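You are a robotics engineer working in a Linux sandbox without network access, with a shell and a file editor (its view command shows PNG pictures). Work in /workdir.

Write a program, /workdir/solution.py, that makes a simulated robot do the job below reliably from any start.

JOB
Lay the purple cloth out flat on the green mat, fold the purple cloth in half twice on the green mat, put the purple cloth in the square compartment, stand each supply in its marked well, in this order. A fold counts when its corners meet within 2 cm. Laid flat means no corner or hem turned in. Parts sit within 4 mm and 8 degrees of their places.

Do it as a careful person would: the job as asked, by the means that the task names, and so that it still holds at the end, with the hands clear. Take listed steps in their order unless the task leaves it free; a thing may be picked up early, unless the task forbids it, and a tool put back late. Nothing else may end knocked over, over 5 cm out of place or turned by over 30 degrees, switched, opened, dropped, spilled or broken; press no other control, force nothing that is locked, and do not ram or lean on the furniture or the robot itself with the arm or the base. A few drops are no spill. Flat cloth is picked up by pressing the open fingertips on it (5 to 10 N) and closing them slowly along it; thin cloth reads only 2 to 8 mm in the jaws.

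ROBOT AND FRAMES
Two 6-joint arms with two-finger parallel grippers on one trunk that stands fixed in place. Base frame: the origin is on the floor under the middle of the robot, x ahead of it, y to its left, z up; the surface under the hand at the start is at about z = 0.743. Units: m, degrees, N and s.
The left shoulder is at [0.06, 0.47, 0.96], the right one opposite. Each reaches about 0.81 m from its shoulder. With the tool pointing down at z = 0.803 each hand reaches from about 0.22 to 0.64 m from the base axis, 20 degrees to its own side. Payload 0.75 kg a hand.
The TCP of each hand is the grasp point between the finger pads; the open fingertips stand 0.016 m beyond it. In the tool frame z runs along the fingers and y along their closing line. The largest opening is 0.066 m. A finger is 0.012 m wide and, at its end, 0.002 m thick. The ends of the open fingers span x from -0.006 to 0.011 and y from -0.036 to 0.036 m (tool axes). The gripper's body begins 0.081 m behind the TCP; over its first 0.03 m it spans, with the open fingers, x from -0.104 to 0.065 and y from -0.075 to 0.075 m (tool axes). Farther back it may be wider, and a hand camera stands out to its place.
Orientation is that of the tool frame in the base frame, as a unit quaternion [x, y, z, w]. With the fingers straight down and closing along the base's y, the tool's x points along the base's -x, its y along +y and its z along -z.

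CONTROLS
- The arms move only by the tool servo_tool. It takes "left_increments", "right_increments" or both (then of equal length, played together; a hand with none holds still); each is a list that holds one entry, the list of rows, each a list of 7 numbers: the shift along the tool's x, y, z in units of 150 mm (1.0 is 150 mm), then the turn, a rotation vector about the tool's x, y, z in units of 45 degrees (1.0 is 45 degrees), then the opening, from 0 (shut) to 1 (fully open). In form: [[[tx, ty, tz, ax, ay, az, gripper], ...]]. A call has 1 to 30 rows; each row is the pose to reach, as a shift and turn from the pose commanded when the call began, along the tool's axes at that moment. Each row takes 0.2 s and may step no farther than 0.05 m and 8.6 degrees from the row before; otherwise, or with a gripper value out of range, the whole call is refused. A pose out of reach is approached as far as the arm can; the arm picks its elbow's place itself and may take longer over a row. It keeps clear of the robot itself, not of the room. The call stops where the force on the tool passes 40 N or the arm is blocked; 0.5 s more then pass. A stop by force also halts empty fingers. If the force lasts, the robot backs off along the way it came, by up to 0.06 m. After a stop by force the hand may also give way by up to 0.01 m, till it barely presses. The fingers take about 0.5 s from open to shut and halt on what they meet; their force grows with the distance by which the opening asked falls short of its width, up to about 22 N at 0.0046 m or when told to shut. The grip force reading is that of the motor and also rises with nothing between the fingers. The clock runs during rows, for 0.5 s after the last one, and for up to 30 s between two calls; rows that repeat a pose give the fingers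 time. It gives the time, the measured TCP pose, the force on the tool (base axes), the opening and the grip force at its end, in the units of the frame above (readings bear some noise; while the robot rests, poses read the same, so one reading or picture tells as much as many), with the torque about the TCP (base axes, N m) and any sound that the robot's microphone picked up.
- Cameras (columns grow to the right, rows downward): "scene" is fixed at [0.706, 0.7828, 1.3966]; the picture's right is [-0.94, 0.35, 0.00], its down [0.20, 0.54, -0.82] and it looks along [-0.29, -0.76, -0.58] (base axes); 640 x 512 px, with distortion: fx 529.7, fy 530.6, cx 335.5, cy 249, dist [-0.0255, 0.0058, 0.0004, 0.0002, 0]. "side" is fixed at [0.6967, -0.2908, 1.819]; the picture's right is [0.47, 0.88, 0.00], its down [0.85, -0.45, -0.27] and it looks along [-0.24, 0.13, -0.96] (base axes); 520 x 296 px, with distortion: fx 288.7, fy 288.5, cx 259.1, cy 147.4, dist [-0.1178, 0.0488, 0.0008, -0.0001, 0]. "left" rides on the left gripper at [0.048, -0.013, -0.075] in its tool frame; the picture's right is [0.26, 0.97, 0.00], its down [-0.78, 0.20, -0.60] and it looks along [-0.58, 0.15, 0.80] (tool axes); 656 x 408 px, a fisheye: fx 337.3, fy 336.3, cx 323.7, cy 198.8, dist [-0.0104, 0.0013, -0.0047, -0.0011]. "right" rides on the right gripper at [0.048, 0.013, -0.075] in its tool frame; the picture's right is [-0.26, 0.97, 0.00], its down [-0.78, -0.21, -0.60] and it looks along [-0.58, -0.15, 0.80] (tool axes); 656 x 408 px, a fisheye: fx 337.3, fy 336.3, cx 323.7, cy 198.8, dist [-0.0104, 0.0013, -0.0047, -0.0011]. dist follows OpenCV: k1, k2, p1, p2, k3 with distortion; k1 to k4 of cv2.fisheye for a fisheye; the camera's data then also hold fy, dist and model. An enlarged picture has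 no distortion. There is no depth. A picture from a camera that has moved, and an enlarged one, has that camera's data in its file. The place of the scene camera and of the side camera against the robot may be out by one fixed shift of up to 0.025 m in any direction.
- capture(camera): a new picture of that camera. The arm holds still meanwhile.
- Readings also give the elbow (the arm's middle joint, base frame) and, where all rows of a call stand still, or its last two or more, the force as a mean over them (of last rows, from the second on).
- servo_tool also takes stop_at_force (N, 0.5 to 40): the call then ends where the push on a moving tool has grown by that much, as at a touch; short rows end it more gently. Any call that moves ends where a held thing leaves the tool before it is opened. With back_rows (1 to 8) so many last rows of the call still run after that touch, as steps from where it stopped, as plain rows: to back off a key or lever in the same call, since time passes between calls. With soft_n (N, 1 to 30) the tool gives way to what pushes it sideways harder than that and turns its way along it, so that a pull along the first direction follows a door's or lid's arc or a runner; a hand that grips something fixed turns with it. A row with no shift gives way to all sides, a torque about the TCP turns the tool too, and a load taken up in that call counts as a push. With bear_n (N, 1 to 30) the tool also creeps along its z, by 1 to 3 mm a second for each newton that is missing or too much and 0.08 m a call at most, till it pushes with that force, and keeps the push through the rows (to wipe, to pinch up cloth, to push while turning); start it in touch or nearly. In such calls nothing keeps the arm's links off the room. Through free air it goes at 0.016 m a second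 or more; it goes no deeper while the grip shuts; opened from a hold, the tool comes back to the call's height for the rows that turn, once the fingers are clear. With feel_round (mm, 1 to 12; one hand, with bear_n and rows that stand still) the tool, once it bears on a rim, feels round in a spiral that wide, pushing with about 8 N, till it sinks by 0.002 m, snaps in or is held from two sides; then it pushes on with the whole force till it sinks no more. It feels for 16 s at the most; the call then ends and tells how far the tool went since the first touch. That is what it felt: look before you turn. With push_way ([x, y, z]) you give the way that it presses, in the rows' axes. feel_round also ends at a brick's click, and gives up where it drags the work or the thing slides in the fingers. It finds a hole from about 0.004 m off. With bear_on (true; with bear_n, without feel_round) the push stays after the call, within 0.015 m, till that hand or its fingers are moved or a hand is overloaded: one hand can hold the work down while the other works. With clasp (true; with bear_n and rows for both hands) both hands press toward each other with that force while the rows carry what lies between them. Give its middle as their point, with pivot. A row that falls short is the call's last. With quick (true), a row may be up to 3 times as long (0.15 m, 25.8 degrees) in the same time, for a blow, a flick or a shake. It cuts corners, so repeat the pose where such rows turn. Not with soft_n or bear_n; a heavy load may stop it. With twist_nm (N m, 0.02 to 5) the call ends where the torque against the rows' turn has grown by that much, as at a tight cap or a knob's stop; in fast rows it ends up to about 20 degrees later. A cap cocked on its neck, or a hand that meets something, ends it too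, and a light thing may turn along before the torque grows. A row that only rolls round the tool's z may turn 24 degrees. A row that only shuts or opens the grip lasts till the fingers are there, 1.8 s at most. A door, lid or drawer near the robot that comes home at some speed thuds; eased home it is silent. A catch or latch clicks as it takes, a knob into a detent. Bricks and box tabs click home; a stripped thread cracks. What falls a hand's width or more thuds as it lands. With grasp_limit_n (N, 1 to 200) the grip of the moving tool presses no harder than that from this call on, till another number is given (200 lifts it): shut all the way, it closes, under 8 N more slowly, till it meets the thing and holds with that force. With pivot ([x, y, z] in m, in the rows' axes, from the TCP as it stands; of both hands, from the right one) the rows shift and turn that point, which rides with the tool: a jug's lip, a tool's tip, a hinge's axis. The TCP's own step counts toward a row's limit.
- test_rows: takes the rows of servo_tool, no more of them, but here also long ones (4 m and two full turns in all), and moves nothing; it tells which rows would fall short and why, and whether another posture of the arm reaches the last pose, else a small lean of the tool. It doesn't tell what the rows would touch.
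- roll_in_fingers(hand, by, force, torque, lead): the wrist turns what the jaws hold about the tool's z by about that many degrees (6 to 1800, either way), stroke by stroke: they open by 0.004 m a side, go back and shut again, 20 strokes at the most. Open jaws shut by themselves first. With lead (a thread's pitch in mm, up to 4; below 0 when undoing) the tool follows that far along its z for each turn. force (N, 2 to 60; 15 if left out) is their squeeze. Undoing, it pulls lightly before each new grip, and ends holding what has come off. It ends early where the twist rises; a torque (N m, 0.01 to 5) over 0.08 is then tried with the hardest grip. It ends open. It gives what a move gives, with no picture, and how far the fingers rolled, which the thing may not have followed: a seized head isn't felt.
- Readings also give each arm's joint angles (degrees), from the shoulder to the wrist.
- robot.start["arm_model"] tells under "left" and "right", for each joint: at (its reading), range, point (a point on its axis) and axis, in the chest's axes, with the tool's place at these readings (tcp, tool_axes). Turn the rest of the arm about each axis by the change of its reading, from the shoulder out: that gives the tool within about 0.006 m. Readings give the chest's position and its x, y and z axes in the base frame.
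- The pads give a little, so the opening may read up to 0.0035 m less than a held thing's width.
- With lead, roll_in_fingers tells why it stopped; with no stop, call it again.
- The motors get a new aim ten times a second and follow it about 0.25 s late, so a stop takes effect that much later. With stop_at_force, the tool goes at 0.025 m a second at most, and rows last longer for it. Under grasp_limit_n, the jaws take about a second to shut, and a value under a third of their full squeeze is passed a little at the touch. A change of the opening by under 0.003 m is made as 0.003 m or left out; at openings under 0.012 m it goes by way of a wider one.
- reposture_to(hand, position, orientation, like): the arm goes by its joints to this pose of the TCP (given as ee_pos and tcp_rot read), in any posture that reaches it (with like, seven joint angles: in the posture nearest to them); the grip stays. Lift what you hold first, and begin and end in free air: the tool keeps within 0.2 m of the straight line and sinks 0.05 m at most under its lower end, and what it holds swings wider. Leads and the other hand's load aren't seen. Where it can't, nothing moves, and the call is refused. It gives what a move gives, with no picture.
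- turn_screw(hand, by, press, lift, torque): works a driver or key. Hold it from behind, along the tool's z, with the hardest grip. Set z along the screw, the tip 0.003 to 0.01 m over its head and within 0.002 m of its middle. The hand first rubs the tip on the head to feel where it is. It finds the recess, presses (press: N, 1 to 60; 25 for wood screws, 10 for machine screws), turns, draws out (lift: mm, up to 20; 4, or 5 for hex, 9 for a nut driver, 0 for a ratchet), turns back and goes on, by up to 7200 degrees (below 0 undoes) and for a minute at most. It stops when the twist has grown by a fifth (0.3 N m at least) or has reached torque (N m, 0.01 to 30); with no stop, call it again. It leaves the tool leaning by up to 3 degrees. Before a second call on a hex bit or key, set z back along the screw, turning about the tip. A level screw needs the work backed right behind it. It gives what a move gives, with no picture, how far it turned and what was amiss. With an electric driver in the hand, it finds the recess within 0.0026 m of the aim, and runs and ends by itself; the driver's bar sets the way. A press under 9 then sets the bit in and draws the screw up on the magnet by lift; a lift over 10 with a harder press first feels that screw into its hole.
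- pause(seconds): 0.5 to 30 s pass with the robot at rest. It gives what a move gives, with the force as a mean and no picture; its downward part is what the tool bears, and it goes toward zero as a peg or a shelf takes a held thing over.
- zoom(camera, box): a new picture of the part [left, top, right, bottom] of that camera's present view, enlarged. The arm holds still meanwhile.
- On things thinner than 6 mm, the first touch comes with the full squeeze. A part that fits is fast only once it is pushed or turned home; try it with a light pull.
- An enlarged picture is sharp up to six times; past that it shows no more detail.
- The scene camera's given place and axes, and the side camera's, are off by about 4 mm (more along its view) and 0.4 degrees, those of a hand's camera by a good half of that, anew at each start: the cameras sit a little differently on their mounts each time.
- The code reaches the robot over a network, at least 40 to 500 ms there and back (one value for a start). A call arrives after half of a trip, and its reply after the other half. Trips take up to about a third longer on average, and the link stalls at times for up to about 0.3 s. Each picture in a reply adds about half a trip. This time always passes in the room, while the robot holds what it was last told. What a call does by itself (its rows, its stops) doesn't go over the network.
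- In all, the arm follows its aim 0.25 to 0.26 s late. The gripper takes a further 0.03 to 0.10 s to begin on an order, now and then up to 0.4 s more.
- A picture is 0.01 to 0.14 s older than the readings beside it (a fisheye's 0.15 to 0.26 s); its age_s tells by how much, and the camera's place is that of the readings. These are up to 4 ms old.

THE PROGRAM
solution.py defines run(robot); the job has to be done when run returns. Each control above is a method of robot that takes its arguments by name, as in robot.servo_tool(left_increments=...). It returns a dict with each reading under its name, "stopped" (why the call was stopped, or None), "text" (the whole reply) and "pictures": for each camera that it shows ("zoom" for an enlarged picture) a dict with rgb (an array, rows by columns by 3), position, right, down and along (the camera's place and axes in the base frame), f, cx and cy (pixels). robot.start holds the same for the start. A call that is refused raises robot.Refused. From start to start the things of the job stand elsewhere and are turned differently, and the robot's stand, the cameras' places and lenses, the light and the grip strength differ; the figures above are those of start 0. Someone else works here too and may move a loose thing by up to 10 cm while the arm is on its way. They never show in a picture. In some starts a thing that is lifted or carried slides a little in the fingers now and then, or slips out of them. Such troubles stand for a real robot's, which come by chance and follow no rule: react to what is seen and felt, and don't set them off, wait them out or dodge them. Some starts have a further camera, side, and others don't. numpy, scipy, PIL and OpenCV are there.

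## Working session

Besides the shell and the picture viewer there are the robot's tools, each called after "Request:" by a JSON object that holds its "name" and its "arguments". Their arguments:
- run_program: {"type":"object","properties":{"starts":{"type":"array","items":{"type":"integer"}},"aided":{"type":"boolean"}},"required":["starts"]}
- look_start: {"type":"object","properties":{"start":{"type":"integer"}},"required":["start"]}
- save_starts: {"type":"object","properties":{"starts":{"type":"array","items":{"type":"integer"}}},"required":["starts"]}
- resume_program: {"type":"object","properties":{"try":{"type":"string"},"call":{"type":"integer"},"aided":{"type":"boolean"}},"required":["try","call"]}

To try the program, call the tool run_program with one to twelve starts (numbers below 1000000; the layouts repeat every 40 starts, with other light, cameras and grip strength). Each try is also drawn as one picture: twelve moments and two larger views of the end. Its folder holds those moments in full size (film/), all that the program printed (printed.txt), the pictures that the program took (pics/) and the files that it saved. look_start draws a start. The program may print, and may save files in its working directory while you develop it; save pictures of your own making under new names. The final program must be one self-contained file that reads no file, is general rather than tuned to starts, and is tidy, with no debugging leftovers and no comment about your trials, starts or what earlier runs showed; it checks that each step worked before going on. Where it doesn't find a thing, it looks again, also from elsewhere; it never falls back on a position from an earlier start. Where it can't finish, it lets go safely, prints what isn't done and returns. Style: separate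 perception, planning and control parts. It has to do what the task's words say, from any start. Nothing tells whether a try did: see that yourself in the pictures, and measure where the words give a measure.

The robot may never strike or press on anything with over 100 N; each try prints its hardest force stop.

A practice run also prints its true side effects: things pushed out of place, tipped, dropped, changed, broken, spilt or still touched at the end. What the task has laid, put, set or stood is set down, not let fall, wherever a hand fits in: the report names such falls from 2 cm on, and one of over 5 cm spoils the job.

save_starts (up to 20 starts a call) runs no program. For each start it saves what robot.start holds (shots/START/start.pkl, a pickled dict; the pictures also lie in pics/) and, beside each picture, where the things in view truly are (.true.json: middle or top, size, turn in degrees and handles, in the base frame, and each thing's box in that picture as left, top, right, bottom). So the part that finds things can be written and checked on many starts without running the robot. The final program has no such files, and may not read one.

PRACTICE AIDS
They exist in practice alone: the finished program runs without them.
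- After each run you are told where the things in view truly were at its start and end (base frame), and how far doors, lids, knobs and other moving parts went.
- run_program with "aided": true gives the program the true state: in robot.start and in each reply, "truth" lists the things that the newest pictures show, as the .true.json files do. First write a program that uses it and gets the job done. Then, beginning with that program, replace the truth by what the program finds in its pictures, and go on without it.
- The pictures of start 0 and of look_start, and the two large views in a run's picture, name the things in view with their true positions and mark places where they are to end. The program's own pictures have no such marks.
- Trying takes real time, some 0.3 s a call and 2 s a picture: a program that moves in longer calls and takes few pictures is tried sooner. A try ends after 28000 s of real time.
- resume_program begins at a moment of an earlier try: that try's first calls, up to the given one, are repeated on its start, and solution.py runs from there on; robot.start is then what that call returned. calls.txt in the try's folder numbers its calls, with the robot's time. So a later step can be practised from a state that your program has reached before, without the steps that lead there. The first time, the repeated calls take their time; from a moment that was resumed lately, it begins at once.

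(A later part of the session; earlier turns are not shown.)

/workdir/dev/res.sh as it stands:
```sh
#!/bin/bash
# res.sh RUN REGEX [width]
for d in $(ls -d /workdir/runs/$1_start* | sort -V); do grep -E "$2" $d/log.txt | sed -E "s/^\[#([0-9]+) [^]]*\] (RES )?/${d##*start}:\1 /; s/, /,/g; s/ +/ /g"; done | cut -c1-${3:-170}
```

Request:
{"name": "run_program", "arguments": {"starts": [120,121,122,123,124,126,127,129,130,132,133,137], "aided": true}}

```text
start 120: the program ran to its end; ended at 400 s after 280 calls; force stops 0; side effects: none; picture: runs/034_start120/film.png
truly, at the start (base frame, m): purple cloth middle [0.605, 0.352, 0.762], its own corners [[0.504, 0.399, 0.741], [0.586, 0.323, 0.741], [0.605, 0.249, 0.741], [0.646, 0.43, 0.741]], 18% lying open; green mat top [0.525, -0.04, 0.743], turned -90.0 degrees; square compartment top [0.552, -0.395, 0.745], turned -90.0 degrees; small foam ball middle [0.478, 0.426, 0.762], turned 7.0 degrees; small glue pot middle [0.48, 0.291, 0.761], turned -96.0 degrees; blue pin tube middle [0.483, 0.227, 0.764], turned -100.0 degrees; red ribbon roll middle [0.353, 0.324, 0.755], turned 89.0 degrees; gold thread bobbin middle [0.35, 0.438, 0.76], turned -61.0 degrees
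truly, at the end (base frame, m): purple cloth middle [0.559, -0.381, 0.753], its own corners [[0.64, -0.291, 0.765], [0.586, -0.305, 0.746], [0.636, -0.327, 0.764], [0.625, -0.318, 0.75]], 25% lying open; green mat top [0.525, -0.04, 0.743], turned -90.0 degrees; square compartment top [0.552, -0.395, 0.745], turned -90.0 degrees; small foam ball middle [0.478, 0.426, 0.762], turned 7.0 degrees; small glue pot middle [0.48, 0.291, 0.761], turned -96.0 degrees; blue pin tube middle [0.483, 0.227, 0.764], turned -100.0 degrees; red ribbon roll middle [0.353, 0.324, 0.755], turned 89.0 degrees; gold thread bobbin middle [0.35, 0.438, 0.76], turned -61.0 degrees; wooden kit case middle [0.51, -0.395, 0.752], turned -90.0 degrees

start 121: the program ran to its end; ended at 312 s after 195 calls; force stops 0; side effects: none; picture: runs/034_start121/film.png
truly, at the start (base frame, m): purple cloth middle [0.511, 0.307, 0.759], its own corners [[0.429, 0.35, 0.741], [0.479, 0.272, 0.741], [0.472, 0.205, 0.741], [0.633, 0.333, 0.743]], 22% lying open; green mat top [0.425, -0.04, 0.743], turned -90.0 degrees; square compartment top [0.452, -0.395, 0.745], turned -90.0 degrees; small foam ball middle [0.295, 0.341, 0.762], turned 97.0 degrees; small glue pot middle [0.466, 0.413, 0.761], turned -123.0 degrees; blue pin tube middle [0.356, 0.336, 0.764], turned 62.0 degrees; red ribbon roll middle [0.268, 0.268, 0.755], turned 174.0 degrees; gold thread bobbin middle [0.28, 0.205, 0.76], turned 173.0 degrees; wooden kit case middle [0.41, -0.395, 0.752], turned -90.0 degrees
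truly, at the end (base frame, m): purple cloth middle [0.448, -0.38, 0.753], its own corners [[0.48, -0.308, 0.747], [0.525, -0.313, 0.756], [0.52, -0.292, 0.751], [0.507, -0.291, 0.752]], 24% lying open; green mat top [0.425, -0.04, 0.743], turned -90.0 degrees; square compartment top [0.452, -0.395, 0.745], turned -90.0 degrees; small foam ball middle [0.295, 0.341, 0.762], turned 97.0 degrees; small glue pot middle [0.466, 0.413, 0.761], turned -123.0 degrees; blue pin tube middle [0.356, 0.336, 0.764], turned 62.0 degrees; red ribbon roll middle [0.268, 0.268, 0.755], turned 174.0 degrees; gold thread bobbin middle [0.28, 0.205, 0.76], turned 173.0 degrees; wooden kit case middle [0.41, -0.395, 0.752], turned -90.0 degrees

start 122: the program ran to its end; ended at 401 s after 254 calls; force stops 0; side effects: none; picture: runs/034_start122/film.png
truly, at the start (base frame, m): purple cloth middle [0.493, 0.319, 0.762], its own corners [[0.431, 0.41, 0.741], [0.456, 0.296, 0.741], [0.454, 0.218, 0.741], [0.588, 0.375, 0.741]], 21% lying open; green mat top [0.425, -0.04, 0.743], turned -90.0 degrees; square compartment top [0.452, -0.395, 0.745], turned -90.0 degrees; small foam ball middle [0.318, 0.416, 0.762], turned -176.0 degrees; small glue pot middle [0.283, 0.287, 0.761], turned -179.0 degrees; blue pin tube middle [0.38, 0.318, 0.764], turned 25.0 degrees; red ribbon roll middle [0.393, 0.389, 0.755], turned -64.0 degrees; gold thread bobbin middle [0.263, 0.233, 0.76], turned 78.0 degrees
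truly, at the end (base frame, m): purple cloth middle [0.448, -0.379, 0.754], its own corners [[0.472, -0.3, 0.752], [0.507, -0.285, 0.773], [0.518, -0.303, 0.75], [0.519, -0.31, 0.755]], 25% lying open; green mat top [0.425, -0.04, 0.743], turned -90.0 degrees; square compartment top [0.452, -0.395, 0.745], turned -90.0 degrees; small foam ball middle [0.318, 0.416, 0.762], turned -176.0 degrees; small glue pot middle [0.283, 0.287, 0.761], turned -179.0 degrees; blue pin tube middle [0.38, 0.318, 0.764], turned 25.0 degrees; red ribbon roll middle [0.393, 0.389, 0.755], turned -64.0 degrees; gold thread bobbin middle [0.263, 0.233, 0.76], turned 78.0 degrees; wooden kit case middle [0.41, -0.395, 0.752], turned -90.0 degrees

start 123: the program ran to its end; ended at 356 s after 241 calls; force stops 0; side effects: none; picture: runs/034_start123/film.png
truly, at the start (base frame, m): purple cloth middle [0.518, 0.305, 0.76], its own corners [[0.438, 0.366, 0.741], [0.491, 0.267, 0.741], [0.502, 0.184, 0.741], [0.623, 0.32, 0.742]], 21% lying open; green mat top [0.425, -0.04, 0.743], turned -90.0 degrees; square compartment top [0.452, -0.395, 0.745], turned -90.0 degrees; small foam ball middle [0.309, 0.388, 0.762], turned 131.0 degrees; small glue pot middle [0.326, 0.229, 0.761], turned -176.0 degrees; blue pin tube middle [0.395, 0.439, 0.764], turned -85.0 degrees; red ribbon roll middle [0.321, 0.311, 0.755], turned -90.0 degrees; gold thread bobbin middle [0.375, 0.328, 0.76], turned -111.0 degrees
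truly, at the end (base frame, m): purple cloth middle [0.462, -0.346, 0.758], its own corners [[0.465, -0.273, 0.741], [0.377, -0.245, 0.746], [0.54, -0.289, 0.787], [0.525, -0.272, 0.77]], 29% lying open; green mat top [0.425, -0.04, 0.743], turned -90.0 degrees; square compartment top [0.452, -0.395, 0.745], turned -90.0 degrees; small foam ball middle [0.309, 0.388, 0.762], turned 131.0 degrees; small glue pot middle [0.326, 0.229, 0.761], turned -176.0 degrees; blue pin tube middle [0.395, 0.439, 0.764], turned -85.0 degrees; red ribbon roll middle [0.321, 0.311, 0.755], turned -90.0 degrees; gold thread bobbin middle [0.375, 0.328, 0.76], turned -111.0 degrees; wooden kit case middle [0.41, -0.395, 0.752], turned -90.0 degrees

start 124: the program ran to its end; ended at 332 s after 203 calls; force stops 0; side effects: none; picture: runs/034_start124/film.png
truly, at the start (base frame, m): purple cloth middle [0.533, 0.323, 0.762], its own corners [[0.449, 0.377, 0.741], [0.502, 0.286, 0.741], [0.502, 0.214, 0.741], [0.653, 0.369, 0.743]], 21% lying open; green mat top [0.475, -0.04, 0.743], turned -90.0 degrees; square compartment top [0.502, -0.395, 0.745], turned -90.0 degrees; small foam ball middle [0.43, 0.313, 0.762], turned -84.0 degrees; small glue pot middle [0.328, 0.225, 0.761], turned -143.0 degrees; blue pin tube middle [0.412, 0.246, 0.764], turned 143.0 degrees; red ribbon roll middle [0.308, 0.42, 0.755], turned -12.0 degrees; gold thread bobbin middle [0.37, 0.315, 0.76], turned 8.0 degrees
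truly, at the end (base frame, m): purple cloth middle [0.499, -0.38, 0.754], its own corners [[0.559, -0.28, 0.769], [0.547, -0.298, 0.746], [0.585, -0.311, 0.775], [0.555, -0.316, 0.761]], 26% lying open; green mat top [0.475, -0.04, 0.743], turned -90.0 degrees; square compartment top [0.502, -0.395, 0.745], turned -90.0 degrees; small foam ball middle [0.421, 0.307, 0.762], turned -85.0 degrees; small glue pot middle [0.328, 0.225, 0.761], turned -143.0 degrees; blue pin tube middle [0.412, 0.246, 0.764], turned 143.0 degrees; red ribbon roll middle [0.308, 0.42, 0.755], turned -12.0 degrees; gold thread bobbin middle [0.37, 0.315, 0.76], turned 8.0 degrees; wooden kit case middle [0.46, -0.395, 0.752], turned -90.0 degrees

start 126: the program ran to its end; ended at 718 s after 760 calls; force stops 0; side effects: none; picture: runs/034_start126/film.png
truly, at the start (base frame, m): purple cloth middle [0.525, 0.302, 0.763], its own corners [[0.456, 0.383, 0.741], [0.485, 0.268, 0.741], [0.479, 0.192, 0.741], [0.649, 0.363, 0.742]], 26% lying open; green mat top [0.425, -0.04, 0.743], turned -90.0 degrees; square compartment top [0.452, -0.395, 0.745], turned -90.0 degrees; small foam ball middle [0.334, 0.355, 0.762], turned 18.0 degrees; small glue pot middle [0.307, 0.287, 0.761], turned 159.0 degrees; blue pin tube middle [0.347, 0.22, 0.764], turned -168.0 degrees; red ribbon roll middle [0.421, 0.46, 0.755], turned 156.0 degrees; gold thread bobbin middle [0.367, 0.291, 0.76], turned -19.0 degrees
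truly, at the end (base frame, m): purple cloth middle [0.407, -0.04, 0.745], its own corners [[0.486, -0.209, 0.744], [0.484, 0.127, 0.75], [0.485, 0.124, 0.757], [0.488, -0.206, 0.744]], 52% lying open; green mat top [0.425, -0.04, 0.743], turned -90.0 degrees; square compartment top [0.452, -0.395, 0.745], turned -90.0 degrees; small foam ball middle [0.334, 0.355, 0.762], turned 18.0 degrees; small glue pot middle [0.307, 0.287, 0.761], turned 159.0 degrees; blue pin tube middle [0.347, 0.22, 0.764], turned -168.0 degrees; red ribbon roll middle [0.421, 0.46, 0.755], turned 156.0 degrees; gold thread bobbin middle [0.367, 0.291, 0.76], turned -19.0 degrees; wooden kit case middle [0.41, -0.395, 0.752], turned -90.0 degrees
TimeoutError: practice time limit

start 127: the program ran to its end; ended at 343 s after 226 calls; force stops 0; side effects: none; picture: runs/034_start127/film.png
truly, at the start (base frame, m): purple cloth middle [0.509, 0.316, 0.761], its own corners [[0.458, 0.428, 0.752], [0.447, 0.271, 0.741], [0.455, 0.209, 0.741], [0.58, 0.387, 0.741]], 24% lying open; green mat top [0.425, -0.04, 0.743], turned -90.0 degrees; square compartment top [0.452, -0.395, 0.745], turned -90.0 degrees; small foam ball middle [0.267, 0.352, 0.762], turned 103.0 degrees; small glue pot middle [0.358, 0.309, 0.761], turned -131.0 degrees; blue pin tube middle [0.463, 0.388, 0.764], turned 133.0 degrees; red ribbon roll middle [0.384, 0.431, 0.755], turned -39.0 degrees; gold thread bobbin middle [0.351, 0.228, 0.76], turned -143.0 degrees
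truly, at the end (base frame, m): purple cloth middle [0.451, -0.383, 0.755], its own corners [[0.525, -0.301, 0.768], [0.518, -0.311, 0.756], [0.545, -0.334, 0.761], [0.519, -0.303, 0.784]], 25% lying open; green mat top [0.425, -0.04, 0.743], turned -90.0 degrees; square compartment top [0.446, -0.424, 0.745], turned -94.0 degrees; small foam ball middle [0.267, 0.352, 0.762], turned 103.0 degrees; small glue pot middle [0.358, 0.309, 0.761], turned -131.0 degrees; blue pin tube middle [0.463, 0.388, 0.764], turned 133.0 degrees; red ribbon roll middle [0.384, 0.431, 0.755], turned -39.0 degrees; gold thread bobbin middle [0.351, 0.228, 0.76], turned -143.0 degrees; wooden kit case middle [0.404, -0.421, 0.752], turned -94.0 degrees

start 129: the program ran to its end; ended at 395 s after 325 calls; force stops 0; side effects: kit crepe is still touched; picture: runs/034_start129/film.png
truly, at the start (base frame, m): purple cloth middle [0.543, 0.315, 0.764], its own corners [[0.48, 0.409, 0.741], [0.48, 0.29, 0.741], [0.474, 0.235, 0.743], [0.617, 0.385, 0.747]], 20% lying open; green mat top [0.425, -0.04, 0.743], turned -90.0 degrees; square compartment top [0.452, -0.395, 0.745], turned -90.0 degrees; small foam ball middle [0.387, 0.381, 0.762], turned -85.0 degrees; small glue pot middle [0.262, 0.223, 0.761], turned 122.0 degrees; blue pin tube middle [0.279, 0.403, 0.764], turned -134.0 degrees; red ribbon roll middle [0.391, 0.236, 0.755], turned 4.0 degrees; gold thread bobbin middle [0.299, 0.287, 0.76], turned -27.0 degrees; wooden kit case middle [0.41, -0.395, 0.752], turned -90.0 degrees
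truly, at the end (base frame, m): purple cloth middle [0.376, -0.04, 0.746], its own corners [[0.448, -0.212, 0.744], [0.468, -0.195, 0.75], [0.449, 0.138, 0.744], [0.434, 0.106, 0.744]], 52% lying open; green mat top [0.425, -0.04, 0.743], turned -90.0 degrees; square compartment top [0.452, -0.395, 0.745], turned -90.0 degrees; small foam ball middle [0.387, 0.381, 0.762], turned -85.0 degrees; small glue pot middle [0.262, 0.223, 0.761], turned 122.0 degrees; blue pin tube middle [0.279, 0.403, 0.764], turned -134.0 degrees; red ribbon roll middle [0.391, 0.236, 0.755], turned 4.0 degrees; gold thread bobbin middle [0.299, 0.287, 0.76], turned -27.0 degrees; wooden kit case middle [0.41, -0.395, 0.752], turned -90.0 degrees
TimeoutError: practice time limit

start 130: the program ran to its end; ended at 614 s after 295 calls; force stops 1, the hardest at 46 N; side effects: kit crepe is still touched; picture: runs/034_start130/film.png
truly, at the start (base frame, m): purple cloth middle [0.503, 0.325, 0.763], its own corners [[0.413, 0.382, 0.741], [0.476, 0.288, 0.741], [0.489, 0.209, 0.741], [0.575, 0.387, 0.741]], 20% lying open; green mat top [0.425, -0.04, 0.743], turned -90.0 degrees; square compartment top [0.452, -0.395, 0.745], turned -90.0 degrees; small foam ball middle [0.294, 0.489, 0.762], turned -121.0 degrees; small glue pot middle [0.397, 0.433, 0.761], turned 137.0 degrees; blue pin tube middle [0.301, 0.234, 0.764], turned -55.0 degrees; red ribbon roll middle [0.364, 0.298, 0.755], turned 152.0 degrees; gold thread bobbin middle [0.402, 0.219, 0.76], turned 17.0 degrees
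truly, at the end (base frame, m): purple cloth middle [0.445, -0.018, 0.745], its own corners [[0.278, -0.189, 0.75], [0.291, 0.137, 0.766], [0.61, 0.13, 0.755], [0.612, -0.183, 0.744]], 98% lying open; green mat top [0.425, -0.04, 0.743], turned -90.0 degrees; square compartment top [0.452, -0.395, 0.745], turned -90.0 degrees; small foam ball middle [0.294, 0.489, 0.762], turned -121.0 degrees; small glue pot middle [0.397, 0.433, 0.761], turned 137.0 degrees; blue pin tube middle [0.301, 0.234, 0.764], turned -55.0 degrees; red ribbon roll middle [0.364, 0.298, 0.755], turned 152.0 degrees; gold thread bobbin middle [0.402, 0.219, 0.76], turned 17.0 degrees; wooden kit case middle [0.41, -0.395, 0.752], turned -90.0 degrees
TimeoutError: practice time limit

start 132: the program ran to its end; ended at 522 s after 278 calls; force stops 0; side effects: kit crepe is still touched; picture: runs/034_start132/film.png
truly, at the start (base frame, m): purple cloth middle [0.513, 0.326, 0.765], its own corners [[0.456, 0.427, 0.741], [0.458, 0.29, 0.742], [0.453, 0.227, 0.741], [0.627, 0.386, 0.741]], 21% lying open; green mat top [0.425, -0.04, 0.743], turned -90.0 degrees; square compartment top [0.452, -0.395, 0.745], turned -90.0 degrees; small foam ball middle [0.309, 0.241, 0.762], turned -130.0 degrees; small glue pot middle [0.33, 0.482, 0.761], turned -60.0 degrees; blue pin tube middle [0.34, 0.319, 0.764], turned 73.0 degrees; red ribbon roll middle [0.296, 0.399, 0.755], turned -73.0 degrees; gold thread bobbin middle [0.468, 0.398, 0.76], turned 10.0 degrees
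truly, at the end (base frame, m): purple cloth middle [0.578, -0.037, 0.863], its own corners [[0.581, -0.205, 0.781], [0.555, 0.117, 0.804], [0.574, 0.136, 0.794], [0.595, -0.196, 0.785]], 9% lying open; green mat top [0.425, -0.04, 0.743], turned -90.0 degrees; square compartment top [0.452, -0.395, 0.745], turned -90.0 degrees; small foam ball middle [0.309, 0.241, 0.762], turned -130.0 degrees; small glue pot middle [0.33, 0.482, 0.761], turned -60.0 degrees; blue pin tube middle [0.34, 0.319, 0.764], turned 73.0 degrees; red ribbon roll middle [0.296, 0.399, 0.755], turned -73.0 degrees; gold thread bobbin middle [0.468, 0.399, 0.76], turned 10.0 degrees; wooden kit case middle [0.41, -0.395, 0.752], turned -90.0 degrees
TimeoutError: practice time limit

start 133: the program ran to its end; ended at 496 s after 263 calls; force stops 0; side effects: kit crepe is still touched; picture: runs/034_start133/film.png
truly, at the start (base frame, m): purple cloth middle [0.631, 0.321, 0.764], its own corners [[0.537, 0.343, 0.741], [0.603, 0.273, 0.741], [0.602, 0.213, 0.741], [0.624, 0.372, 0.797]], 21% lying open; green mat top [0.525, -0.04, 0.743], turned -90.0 degrees; square compartment top [0.552, -0.395, 0.745], turned -90.0 degrees; small foam ball middle [0.424, 0.265, 0.762], turned -153.0 degrees; small glue pot middle [0.358, 0.413, 0.761], turned -144.0 degrees; blue pin tube middle [0.356, 0.215, 0.764], turned -71.0 degrees; red ribbon roll middle [0.538, 0.43, 0.755], turned 133.0 degrees; gold thread bobbin middle [0.459, 0.326, 0.76], turned -76.0 degrees; wooden kit case middle [0.51, -0.395, 0.752], turned -90.0 degrees
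truly, at the end (base frame, m): purple cloth middle [0.512, -0.018, 0.751], its own corners [[0.646, 0.107, 0.789], [0.368, 0.138, 0.744], [0.348, -0.178, 0.756], [0.645, -0.16, 0.779]], 92% lying open; green mat top [0.525, -0.04, 0.743], turned -90.0 degrees; square compartment top [0.552, -0.395, 0.745], turned -90.0 degrees; small foam ball middle [0.424, 0.265, 0.762], turned -153.0 degrees; small glue pot middle [0.358, 0.413, 0.761], turned -144.0 degrees; blue pin tube middle [0.356, 0.215, 0.764], turned -71.0 degrees; red ribbon roll middle [0.538, 0.43, 0.755], turned 133.0 degrees; gold thread bobbin middle [0.459, 0.326, 0.76], turned -76.0 degrees; wooden kit case middle [0.51, -0.395, 0.752], turned -90.0 degrees
TimeoutError: practice time limit

start 137: the program ran to its end; ended at 366 s after 212 calls; force stops 0; side effects: none; picture: runs/034_start137/film.png
truly, at the start (base frame, m): purple cloth middle [0.533, 0.312, 0.766], its own corners [[0.482, 0.407, 0.741], [0.488, 0.288, 0.741], [0.468, 0.223, 0.741], [0.558, 0.383, 0.756]], 18% lying open; green mat top [0.425, -0.04, 0.743], turned -90.0 degrees; square compartment top [0.452, -0.395, 0.745], turned -90.0 degrees; small foam ball middle [0.276, 0.293, 0.762], turned -73.0 degrees; small glue pot middle [0.319, 0.213, 0.761], turned 55.0 degrees; blue pin tube middle [0.369, 0.327, 0.764], turned 68.0 degrees; red ribbon roll middle [0.388, 0.434, 0.755], turned 10.0 degrees; gold thread bobbin middle [0.379, 0.236, 0.76], turned 75.0 degrees
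truly, at the end (base frame, m): purple cloth middle [0.453, -0.337, 0.76], its own corners [[0.47, -0.26, 0.746], [0.482, -0.255, 0.763], [0.507, -0.282, 0.77], [0.339, -0.272, 0.778]], 25% lying open; green mat top [0.425, -0.04, 0.743], turned -90.0 degrees; square compartment top [0.452, -0.395, 0.745], turned -90.0 degrees; small foam ball middle [0.276, 0.293, 0.762], turned -73.0 degrees; small glue pot middle [0.319, 0.213, 0.761], turned 55.0 degrees; blue pin tube middle [0.369, 0.327, 0.764], turned 68.0 degrees; red ribbon roll middle [0.388, 0.434, 0.755], turned 10.0 degrees; gold thread bobbin middle [0.379, 0.236, 0.76], turned 75.0 degrees; wooden kit case middle [0.41, -0.395, 0.752], turned -90.0 degrees
```

```bash
cd /workdir/dev; ls; ./res.sh 034 "RES (pinch|hanging|drape|released|fold|dragged|boxed|SETBACK)" 170 | head -150
```

```text
build.sh
common.py
dry.py
e21.py
e22.py
e23.py
e24.py
e25.py
ed.py
fz.py
harness.py
lg.sh
lib.py
nipstat.py
off.py
old
res.sh
seq2.py
src
tr.py
vm.py
120:150 pinch 0.045 [2.4,2.4] {'l': [-0.7,-0.7,2.0],'r': [-0.8,1.8,1.9]}
120:153 hanging [[-18,-165,-150],[9,-155,-148],[0,166,-155],[-11,167,-150]]
120:155 drape0 [[9,14,1,15],[0,-1,3,10]]
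120:158 hanging [[-14,-166,-149],[7,-154,-148],[-9,166,-154],[-17,165,-149]]
120:160 drape0 [[-1,6,1,15],[-2,0,1,7]]
120:163 hanging [[-13,-165,-150],[8,-156,-153],[-7,167,-155],[-20,165,-149]]
120:165 drape45 [[-2,6,1,15],[-3,0,3,9]]
120:168 hanging [[-19,-166,-149],[2,-157,-153],[-9,166,-156],[-17,164,-150]]
120:170 drape45 [[-2,7,1,15],[-3,0,1,7]]
120:216 released [[-2,7,1,15],[-3,0,1,7]]
120:218 fold1 [337,167,336,168]
120:227 pinch 0.064 [3.2] {'r': [3.1,3.4,9.2]}
120:230 hanging [[23,77,-125],[40,56,-123],[62,46,-150],[50,41,-139]]
120:232 drape45 76 [[-4,10,19],[0,10,4],[-20,20,1],[24,-41,5]]
120:235 hanging [[19,69,-129],[15,54,-141],[18,49,-171],[30,20,-149]]
120:237 drape45 78 [[-1,19,14],[7,6,4],[-28,17,1],[21,-44,4]]
120:240 hanging [[20,71,-128],[7,55,-137],[6,58,-171],[30,14,-149]]
120:242 drape0 77 [[2,23,13],[8,7,3],[-30,14,1],[20,-45,3]]
120:245 hanging [[12,83,-128],[-2,65,-136],[-4,70,-170],[21,23,-152]]
120:247 drape20 67 [[7,20,19],[6,4,4],[-24,16,1],[13,-40,2]]
120:251 released 68 [[7,21,19],[6,4,3],[-25,16,1],[13,-40,2]]
120:253 fold2 [170,159,195,164]
120:267 dragged 58 [[17,16,26],[9,3,12],[-22,18,23],[-4,-35,6]]
120:280 boxed 59 [[17,14,21],[8,3,7],[-19,18,22],[-5,-36,3]]
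121:111 pinch 0.045 [2.2,2.6] {'l': [-1.6,1.6,3.4],'r': [-1.1,-0.9,1.5]}
121:114 hanging [[-6,-168,-143],[11,-174,-146],[6,160,-159],[-7,164,-163]]
121:116 drape45 [[3,-8,1,6],[0,-7,1,3]]
121:119 hanging [[-7,-163,-149],[7,-169,-152],[-3,165,-156],[-13,170,-155]]
121:121 drape45 [[2,-8,1,6],[1,-6,2,4]]
121:124 hanging [[-9,-164,-149],[10,-170,-153],[-1,165,-157],[-12,170,-157]]
121:126 drape0 [[6,-9,1,6],[1,-7,2,4]]
121:129 hanging [[-9,-162,-151],[7,-168,-155],[-1,166,-155],[-12,172,-155]]
121:131 drape20 [[4,-8,1,6],[1,-6,2,4]]
121:134 released [[4,-8,1,6],[2,-6,2,4]]
121:136 fold1 [336,171,344,169]
121:145 pinch 0.064 [3.0] {'r': [-0.2,0.0,2.0]}
121:148 hanging [[-10,48,-147],[2,48,-163],[11,41,-165],[33,15,-155]]
121:150 drape45 31 [[6,4,9],[-9,0,4],[-12,-11,3],[13,8,1]]
121:153 hanging [[-8,52,-147],[2,50,-163],[-1,48,-163],[34,17,-155]]
121:155 drape45 54 [[5,14,7],[-9,15,4],[-12,4,3],[16,-33,1]]
121:158 hanging [[-10,56,-146],[2,55,-162],[-4,53,-164],[18,19,-153]]
121:160 drape0 51 [[5,14,8],[-12,12,4],[-12,2,3],[19,-28,1]]
121:163 hanging [[-14,61,-142],[2,58,-161],[-5,56,-163],[11,17,-150]]
121:165 drape20 48 [[7,14,9],[-11,13,4],[-13,1,3],[16,-27,1]]
121:168 released 48 [[7,14,9],[-11,13,4],[-13,2,3],[16,-27,1]]
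121:170 fold2 [167,146,176,168]
121:182 dragged 47 [[11,17,12],[-8,12,12],[-10,-2,14],[7,-29,3]]
121:195 boxed 46 [[12,17,13],[-9,12,8],[-10,-1,9],[7,-28,4]]
122:181 pinch 0.064 [2.5,2.5] {'l': [-0.8,-0.0,1.1],'r': [0.1,-0.7,0.9]}
122:184 hanging [[-16,-159,-139],[19,-164,-143],[-4,167,-139],[-28,162,-134]]
122:186 drape25 [[0,-6,5,11],[-1,0,2,13]]
122:189 hanging [[-19,-159,-139],[14,-165,-143],[-5,166,-140],[-28,162,-134]]
122:191 drape25 [[0,-6,5,12],[-2,1,2,14]]
122:194 released [[0,-6,5,12],[-2,1,2,13]]
122:196 fold1 [339,167,333,171]
122:205 pinch 0.064 [7.3] {'r': [0.4,3.4,7.0]}
122:208 hanging [[-25,67,-138],[-26,61,-147],[-41,45,-177],[-17,21,-162]]
122:210 drape45 75 [[18,27,9],[8,20,7],[-25,-2,1],[-1,-45,1]]
122:213 hanging [[-13,64,-139],[-14,61,-146],[-28,44,-178],[-36,11,-152]]
122:215 drape45 58 [[17,20,9],[8,15,5],[-24,0,1],[-2,-35,6]]
122:218 hanging [[-15,61,-140],[-13,61,-147],[-26,45,-179],[-30,19,-152]]
122:220 drape0 55 [[11,19,10],[7,18,5],[-25,0,1],[6,-36,10]]
122:223 hanging [[-17,65,-139],[-18,63,-146],[-30,46,-178],[-31,17,-151]]
122:225 drape20 57 [[13,18,10],[8,17,6],[-25,1,1],[4,-38,4]]
122:229 released 57 [[13,19,10],[8,17,6],[-25,2,1],[4,-37,4]]
122:231 fold2 [171,171,183,161]
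122:244 dragged 48 [[11,15,13],[4,13,7],[-18,2,29],[2,-32,10]]
122:254 boxed 48 [[11,15,12],[4,14,7],[-15,3,30],[0,-32,9]]
123:143 released [[15,-5,10,11],[-2,2,3,1]]
123:153 fold1 [337,167,337,165]
123:162 pinch 0.047 [2.1] {'r': [-0.4,-0.5,3.8]}
123:165 hanging [[-55,-29,-181],[-36,58,-157],[10,67,-159],[119,3,-190]]
123:167 drape25 162 [[-78,-83,11],[4,56,18],[2,47,3],[71,-20,1]]
123:170 hanging [[-14,-61,-172],[-40,64,-150],[-6,72,-159],[126,14,-181]]
123:172 drape25 175 [[-77,-93,12],[8,60,8],[5,49,2],[63,-17,1]]
123:175 released 175 [[-77,-93,12],[8,60,8],[5,49,1],[63,-17,1]]
123:177 fold2 [208,221,208,221]
123:228 dragged 173 [[-29,-98,4],[22,63,44],[3,47,27],[5,-13,-2]]
123:241 boxed 174 [[-25,-100,3],[19,63,44],[2,48,27],[3,-12,-2]]
124:122 pinch 0.064 [2.5,2.9] {'l': [-0.7,-3.2,2.5],'r': [1.1,-0.1,1.4]}
124:125 hanging [[-25,-174,-134],[39,-157,-132],[1,164,-142],[-17,152,-148]]
124:127 drape45 [[56,40,1,2],[21,12,5,11]]
124:130 hanging [[-19,-176,-133],[29,-161,-129],[-3,164,-144],[-21,152,-148]]
124:132 drape45 [[18,13,1,5],[15,8,5,12]]
124:135 hanging [[-17,-174,-136],[16,-162,-134],[-2,166,-142],[-23,153,-145]]
124:137 drape0 [[15,7,1,14],[15,10,5,12]]
124:140 hanging [[-4,-175,-136],[18,-162,-135],[-5,167,-142],[-23,154,-144]]
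124:142 drape20 [[14,7,1,15],[13,9,5,12]]
124:147 released [[15,6,1,15],[13,10,5,12]]
124:149 fold1 [340,172,345,160]
124:159 pinch 0.064 [2.7] {'r': [-1.9,0.2,4.4]}
124:162 hanging [[-28,63,-137],[-25,43,-143],[-11,49,-175],[-5,37,-152]]
124:164 drape25 56 [[3,21,16],[5,9,1],[-24,1,1],[18,-31,1]]
124:167 hanging [[-44,64,-135],[-36,48,-141],[-32,57,-171],[-9,36,-149]]
124:169 drape25 60 [[0,25,17],[11,-2,4],[-26,7,1],[15,-31,1]]
124:173 released 60 [[0,25,17],[11,-2,4],[-26,7,1],[15,-31,1]]
124:175 fold2 [178,174,188,139]
124:189 dragged 50 [[11,23,32],[14,-7,18],[-23,-2,22],[-3,-15,3]]
124:203 boxed 50 [[10,23,32],[15,-6,18],[-21,-2,26],[-3,-14,3]]
126:154 pinch 0.045 [2.7,2.9] {'l': [-1.1,-1.8,1.9],'r': [-0.6,1.1,1.3]}
126:157 hanging [[-28,-160,-152],[-2,-163,-156],[3,170,-155],[-1,165,-152]]
126:159 drape0 [[2,-2,7,13],[1,3,1,1]]
126:162 hanging [[-29,-161,-150],[-4,-165,-155],[4,169,-156],[0,164,-153]]
126:164 drape0 [[2,-2,7,13],[1,3,1,1]]
126:167 hanging [[-27,-161,-151],[-4,-164,-155],[3,169,-157],[-1,165,-152]]
126:169 drape45 [[2,-2,7,13],[2,3,1,2]]
126:172 hanging [[-27,-159,-154],[-4,-162,-158],[3,171,-154],[0,166,-149]]
126:174 drape45 [[1,-3,7,14],[2,3,1,1]]
127:151 released [[5,-11,14,2],[-13,20,19,9]]
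127:161 fold1 [332,166,341,165]
127:169 pinch 0.064 [3.2] {'r': [0.1,1.0,1.7]}
127:172 hanging [[-10,49,-163],[2,55,-143],[19,19,-148],[14,41,-164]]
127:174 drape0 55 [[-21,-5,4],[2,12,10],[33,-15,1],[-15,7,1]]
127:177 hanging [[-12,43,-164],[5,53,-144],[9,9,-133],[8,36,-166]]
127:179 drape0 59 [[-22,-5,5],[4,17,9],[35,-18,1],[-17,5,1]]
127:182 hanging [[-11,44,-164],[9,53,-143],[7,7,-132],[8,35,-166]]
127:184 drape45 55 [[-21,-2,7],[7,18,4],[30,-22,3],[-17,4,1]]
127:187 hanging [[-7,48,-163],[10,54,-142],[6,8,-133],[11,37,-164]]
127:189 drape45 52 [[-20,-2,8],[7,17,10],[29,-19,2],[-16,5,1]]
127:200 released 52 [[-20,-2,8],[6,18,8],[29,-19,2],[-16,5,1]]
127:202 fold2 [173,171,186,162]
127:214 dragged 40 [[-12,-7,35],[18,16,23],[4,-8,10],[-9,-2,17]]
127:226 boxed 47 [[-9,-8,41],[22,18,18],[-1,-9,13],[-11,-2,25]]
129:91 pinch 0.064 [2.9,9.1] {'l': [-1.7,-2.1,1.8],'r': [-0.2,0.6,2.7]}
129:94 hanging [[5,-178,-135],[29,-151,-125],[7,171,-141],[-25,150,-147]]
129:96 drape0 [[28,42,3,1],[15,16,1,10]]
129:99 hanging [[8,-181,-133],[24,-145,-116],[10,170,-141],[-21,148,-152]]
129:101 drape0 [[25,29,1,1],[18,16,1,8]]
129:104 hanging [[5,-182,-131],[21,-146,-115],[13,170,-139],[-16,149,-153]]
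129:106 drape45 [[19,32,1,1],[19,16,1,8]]
129:109 hanging [[6,-180,-133],[21,-146,-120],[23,171,-136],[-15,151,-152]]
129:111 drape45 [[16,32,1,1],[20,18,1,7]]
130:83 SETBACK an arm met an obstacle ['lay_flat','pick_up','nip_edge','stroke','work','send','rows_played']
132:267 pinch 0.064 [2.5,2.2] {'l': [-0.9,-3.3,1.7],'r': [0.8,-0.0,1.4]}
132:270 hanging [[-8,-171,-134],[19,-159,-139],[0,170,-140],[-20,163,-136]]
132:272 drape0 [[26,20,1,4],[-1,6,6,16]]
132:275 hanging [[-3,-171,-134],[17,-152,-125],[-7,170,-140],[-21,162,-137]]
132:277 drape0 [[24,21,1,5],[-1,8,6,17]]
137:118 pinch 0.045 [2.8,2.5] {'l': [-0.2,-1.1,1.9],'r': [-3.1,-1.2,2.1]}
137:121 hanging [[-15,-162,-156],[5,-159,-158],[4,168,-153],[-5,171,-153]]
137:123 drape25 [[1,1,1,9],[6,-2,4,6]]
137:126 hanging [[-20,-165,-151],[-6,-164,-154],[-2,167,-156],[-9,168,-155]]
137:128 drape25 [[0,1,1,9],[4,-1,5,7]]
137:131 released [[0,1,1,9],[4,-1,5,7]]
137:133 fold1 [339,166,336,168]
137:140 pinch 0.064 [7.8] {'r': [-1.2,-1.6,1.7]}
137:143 hanging [[6,81,-149],[-51,-2,-179],[145,-33,-175],[30,47,-157]]
137:145 drape0 179 [[7,81,2],[-93,-67,1],[83,-55,3],[4,41,1]]
137:148 hanging [[15,86,-145],[-21,-80,-184],[132,-20,-181],[23,42,-158]]
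137:150 drape0 199 [[9,91,3],[-89,-82,1],[81,-42,1],[0,34,1]]
```

```bash
cd /workdir/dev; cat e25.py; cat common.py
```

```text
DEADLINE = 1700
RNG = None
FINGER_STEP[1] = 0.0007
def pinch(rig, hold, opening, layers):
    travel(rig, [moved(hold, UP * 0.09), moved(hold, UP * 0.02)], opening=opening, rest=True)
    touch(rig, hold, 8.0); rig.grip(hold, np.linspace(opening - 0.004, 0.010, 10))
    rig.push({h: [rig.give(h, UP * 8 * ease) for ease in (0.3, 0.6, 1.0)] for h in hold}, 0.0)
    for h in hold: keep(rig.look(h), "pinch" + h)
    say("RES pinch", opening, [round(rig.gap(h) * 1000, 1) for h in hold], err(rig, hold))
def rolled(rig, hold, way, roll):
    out = {}
    for h, t in hold.items():
        t = swung(t, bearing(-way), roll); f = rig.arms[h].within_reach(t, bearing(-way), 60 - roll); out[h] = t if f is None else f
    return out
def leave(rig, hold, way):
    course = ((0.012, 0.002, 0.0), (0.02, 0.006, 0.002), (0.028, 0.012, 0.008), (0.034, 0.02, 0.02), (0.034, 0.03, 0.05))
    rig.follow({h: [shifted(t, UP * w / 2 * abs(t[2, 1]) + way * out - t[:3, 2] * up) for w, out, up in course] for h, t in hold.items()}, [c[0] for c in course])
def hang(rig, hold, way, crease, swing, rolls):
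    end = placed(hold, crease, swing); A = np.array([way, np.cross(UP, way), UP]).T
    stages = [moved(hold, UP * 0.08), moved(hold, UP * 0.18)]
    for k, roll in enumerate(rolls):
        travel(rig, [rolled(rig, s, way, 0) for s in stages + [moved(end, UP * 0.175 - way * 0.24)]], pace=0.03); rig.pause(1.0); stages = [moved(end, UP * 0.12 - way * 0.08)]
        if k == 0: closeup(rig, np.mean([rig.place(h) for h in hold], 0) - UP * 0.07, "hang", 0.06 + 0.05 * len(hold))
        else: rig.robot.capture(camera="side")
        say("RES hanging", mm((true_corners()[VARIANT["order"]] - np.mean([rig.place(h) for h in hold], 0)) @ A))
        travel(rig, [rolled(rig, moved(end, UP * up - way * back), way, roll * share) for back, up, share in ((0.22, 0.15, 0), (0.13, 0.11, 0.4), (0.045, 0.035, 1), (0, 0, 1))], pace=0.03, rest=True)
        stacked(rig, "drape%d" % roll, way)
    leave(rig, rolled(rig, end, way, roll), way); park(rig); stacked(rig, "released", way)
def nipped(rig, nips):
    say("RES nipped", [(h[0], round(rig.gap(h) * 1000, 1), mm(n.bite), round(tilt_of(n.tips[:3, 2]))) for h, n in nips.items()])
def guarded(rig, mat, step, *a):
    try: return step(*a)
    except Setback as why:
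        say("RES SETBACK", why, [l.split(" in ")[-1] for l in traceback.format_exc().split("\n") if l.startswith("  File")][1:]); rig.grip(HANDS, 0.02); park(rig)
def folds(rig, mat, shape):
    n = start_number(); rolls = [[0, 0, 45, 45], [45, 45, 0, 20], [25, 25]]
    if n % 4 == 3: shape = first_fold(rig, shape, mat)
    else:
        c = at_height(shape.quadrangle(), MAT_Z); ends = {"left": (c[0] + c[3]) / 2, "right": (c[1] + c[2]) / 2}; line = unit(ends["left"] - ends["right"])
        hold = {h: rig.arms[h].level_pose(ends[h] - SIDE[h] * line * 0.02, bearing(-SIDE[h] * line)) for h in HANDS}
        pinch(rig, hold, float(RNG.choice([0.045, 0.064])), 1)
        hold = widened(hold, 0.003)
        hang(rig, hold, heading(180.0), np.array([max(0.335, mat[0] - 0.18), mat[1], MAT_Z + 0.007]), wrap(90 - bearing(line)), rolls[n % 3]); shape = survey(rig, mat)
    draw(shape, {}, "F1"); checkpoint(rig, "F1"); say("RES fold1", mm(shape.sides())); closeup(rig, at_height(shape.centre, MAT_Z), "F1s", 0.12)
    c = at_height(shape.quadrangle(), MAT_Z + 0.001); run = unit(c[0] + c[3] - c[1] - c[2])
    hold = {"right": rig.arms["right"].level_pose(c.mean(0), bearing(run) - 90)}
    pinch(rig, hold, float(RNG.choice([0.047, 0.064])), 2)
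    hang(rig, hold, heading(-90.0), mat + [0.027, -0.17, 0.009], wrap(90 - bearing(run)), rolls[n // 3 % 3]); shape = survey(rig, mat)
    draw(shape, {}, "F2"); checkpoint(rig, "F2"); say("RES fold2", mm(shape.sides())); closeup(rig, at_height(shape.centre, MAT_Z), "F2s", 0.08)
    shape = stow_cloth(rig, shape, mat); draw(shape, {}, "box"); stacked(rig, "boxed", heading(-90.0)); checkpoint(rig, "box")
FIRST_FOLD_BEARING = 0.0
def experiment(robot):
    global RNG, FLAP
    n = start_number(); RNG = np.random.default_rng(n); VARIANT.update(bite=0.03, aside=0.0)
    rig = Rig(robot); park(rig); SPY.mat = mat = locate_mat(rig); calibrate_arms(rig, mat); park(rig); checkpoint(rig, "cal"); say("RES cams", rig.fixed)
    for bite in (0.022, 0.03, 0.038, 0.03):
        if guarded(rig, mat, fetch_heap, rig, mat, bite): break
    shape = guarded(rig, mat, lay_flat, rig, mat) or lay_flat(rig, mat); note_flat(); checkpoint(rig, "flat")
    FLAP = 0.019
    folds(rig, mat, shape)
TN = dict(zip(SUPPLIES, ("small glue pot", "blue pin tube", "red ribbon roll", "gold thread bobbin", "small foam ball")))
VARIANT = {}
def true_centre(s): return true(SPY.truth[TN[s]]["centre"]) if TN[s] in SPY.truth else np.zeros(3)
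def true_tilt(s): return SPY.truth.get(TN[s], {}).get("tilt")
def true_case():
    t = SPY.truth.get("square compartment", dict(top=[0, 0, 0], yaw=0)); yaw = t["yaw"]; yaw = wrap(yaw, 90.0)
    return pose(at_height(true(t["top"]), RIM_Z), turn(UP * math.radians(yaw))) @ pose([-0.153, 0, 0])
def case_error(case): return mm((case - true_case())[:2, 3]) + [round(bearing(case[:3, 0]) - bearing(true_case()[:3, 0]), 1)]
def seat_error(s): return mm(true_centre(s) - well_of(true_case(), s) - UP * (s.height / 2 - WELL_DEPTH))
def spread_of(cs): return mm(length(cs[:, None] - cs).max())
def between(rig, h, name):
    v = rig.look(h); cv2.imwrite("d_%03d_%s.png" % (SPY.n, name), np.clip(v.rgb[:240, 170:490, ::-1] * 1.3, 0, 255).astype(np.uint8)); return v
def nipped(rig, nips):
    if max(n.layers for n in nips.values()) > 1: between(rig, "right", "nip%d" % nips["right"].layers)
    say("RES nipped", [(h[0], round(rig.gap(h) * 1000, 1), mm(n.bite), round(tilt_of(n.tips[:3, 2]))) + ((mm((true_corners()[length(true_corners() - rig.place(h)).argsort()[:2]] - rig.place(h)) @ np.array([np.cross(n.way, UP), n.way, UP]).T),) if n.layers == 2 and h == "right" else ()) for h, n in nips.items()])
def stacked(rig, tag, way, held=False):
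    rig.robot.capture(camera=rig.fixed[-1]); cs = true_corners(); A = np.array([way, np.cross(UP, way), UP]).T
    if spread_of(cs) > 200:
        p = min(([(0, 1), (2, 3)], [(0, 3), (1, 2)]), key=lambda p: sum(length(cs[a] - cs[b]) for a, b in p)); top = VARIANT["near"]
        say("RES", tag[:8], [mm(np.append(((cs[a] - cs[b]) * (1 if a in top else -1) @ A)[:2], (cs[[a, b] if a in top else [b, a], 2] - MAT_Z))) for a, b in sorted(p, key=lambda k: -cs[k[0], 1])])
    else: say("RES", tag[:8], spread_of(cs), mm((cs[VARIANT["order"]] - at_height(cs.mean(0), MAT_Z)) @ A))
def note_flat():
    cs = true_corners(); d = cs - cs.mean(0); k = lambda sx, sy: int((d[:, 0] * sx + d[:, 1] * sy).argmax())
    VARIANT["near"] = (k(-1, 1), k(-1, -1)); VARIANT["order"] = [k(1, 1), k(-1, 1), k(-1, -1), k(1, -1)]
def both_layers(rig, hold, nips): return np.sort(true_corners()[:, 2])[2] - rig.place("right")[2] > -0.006
```

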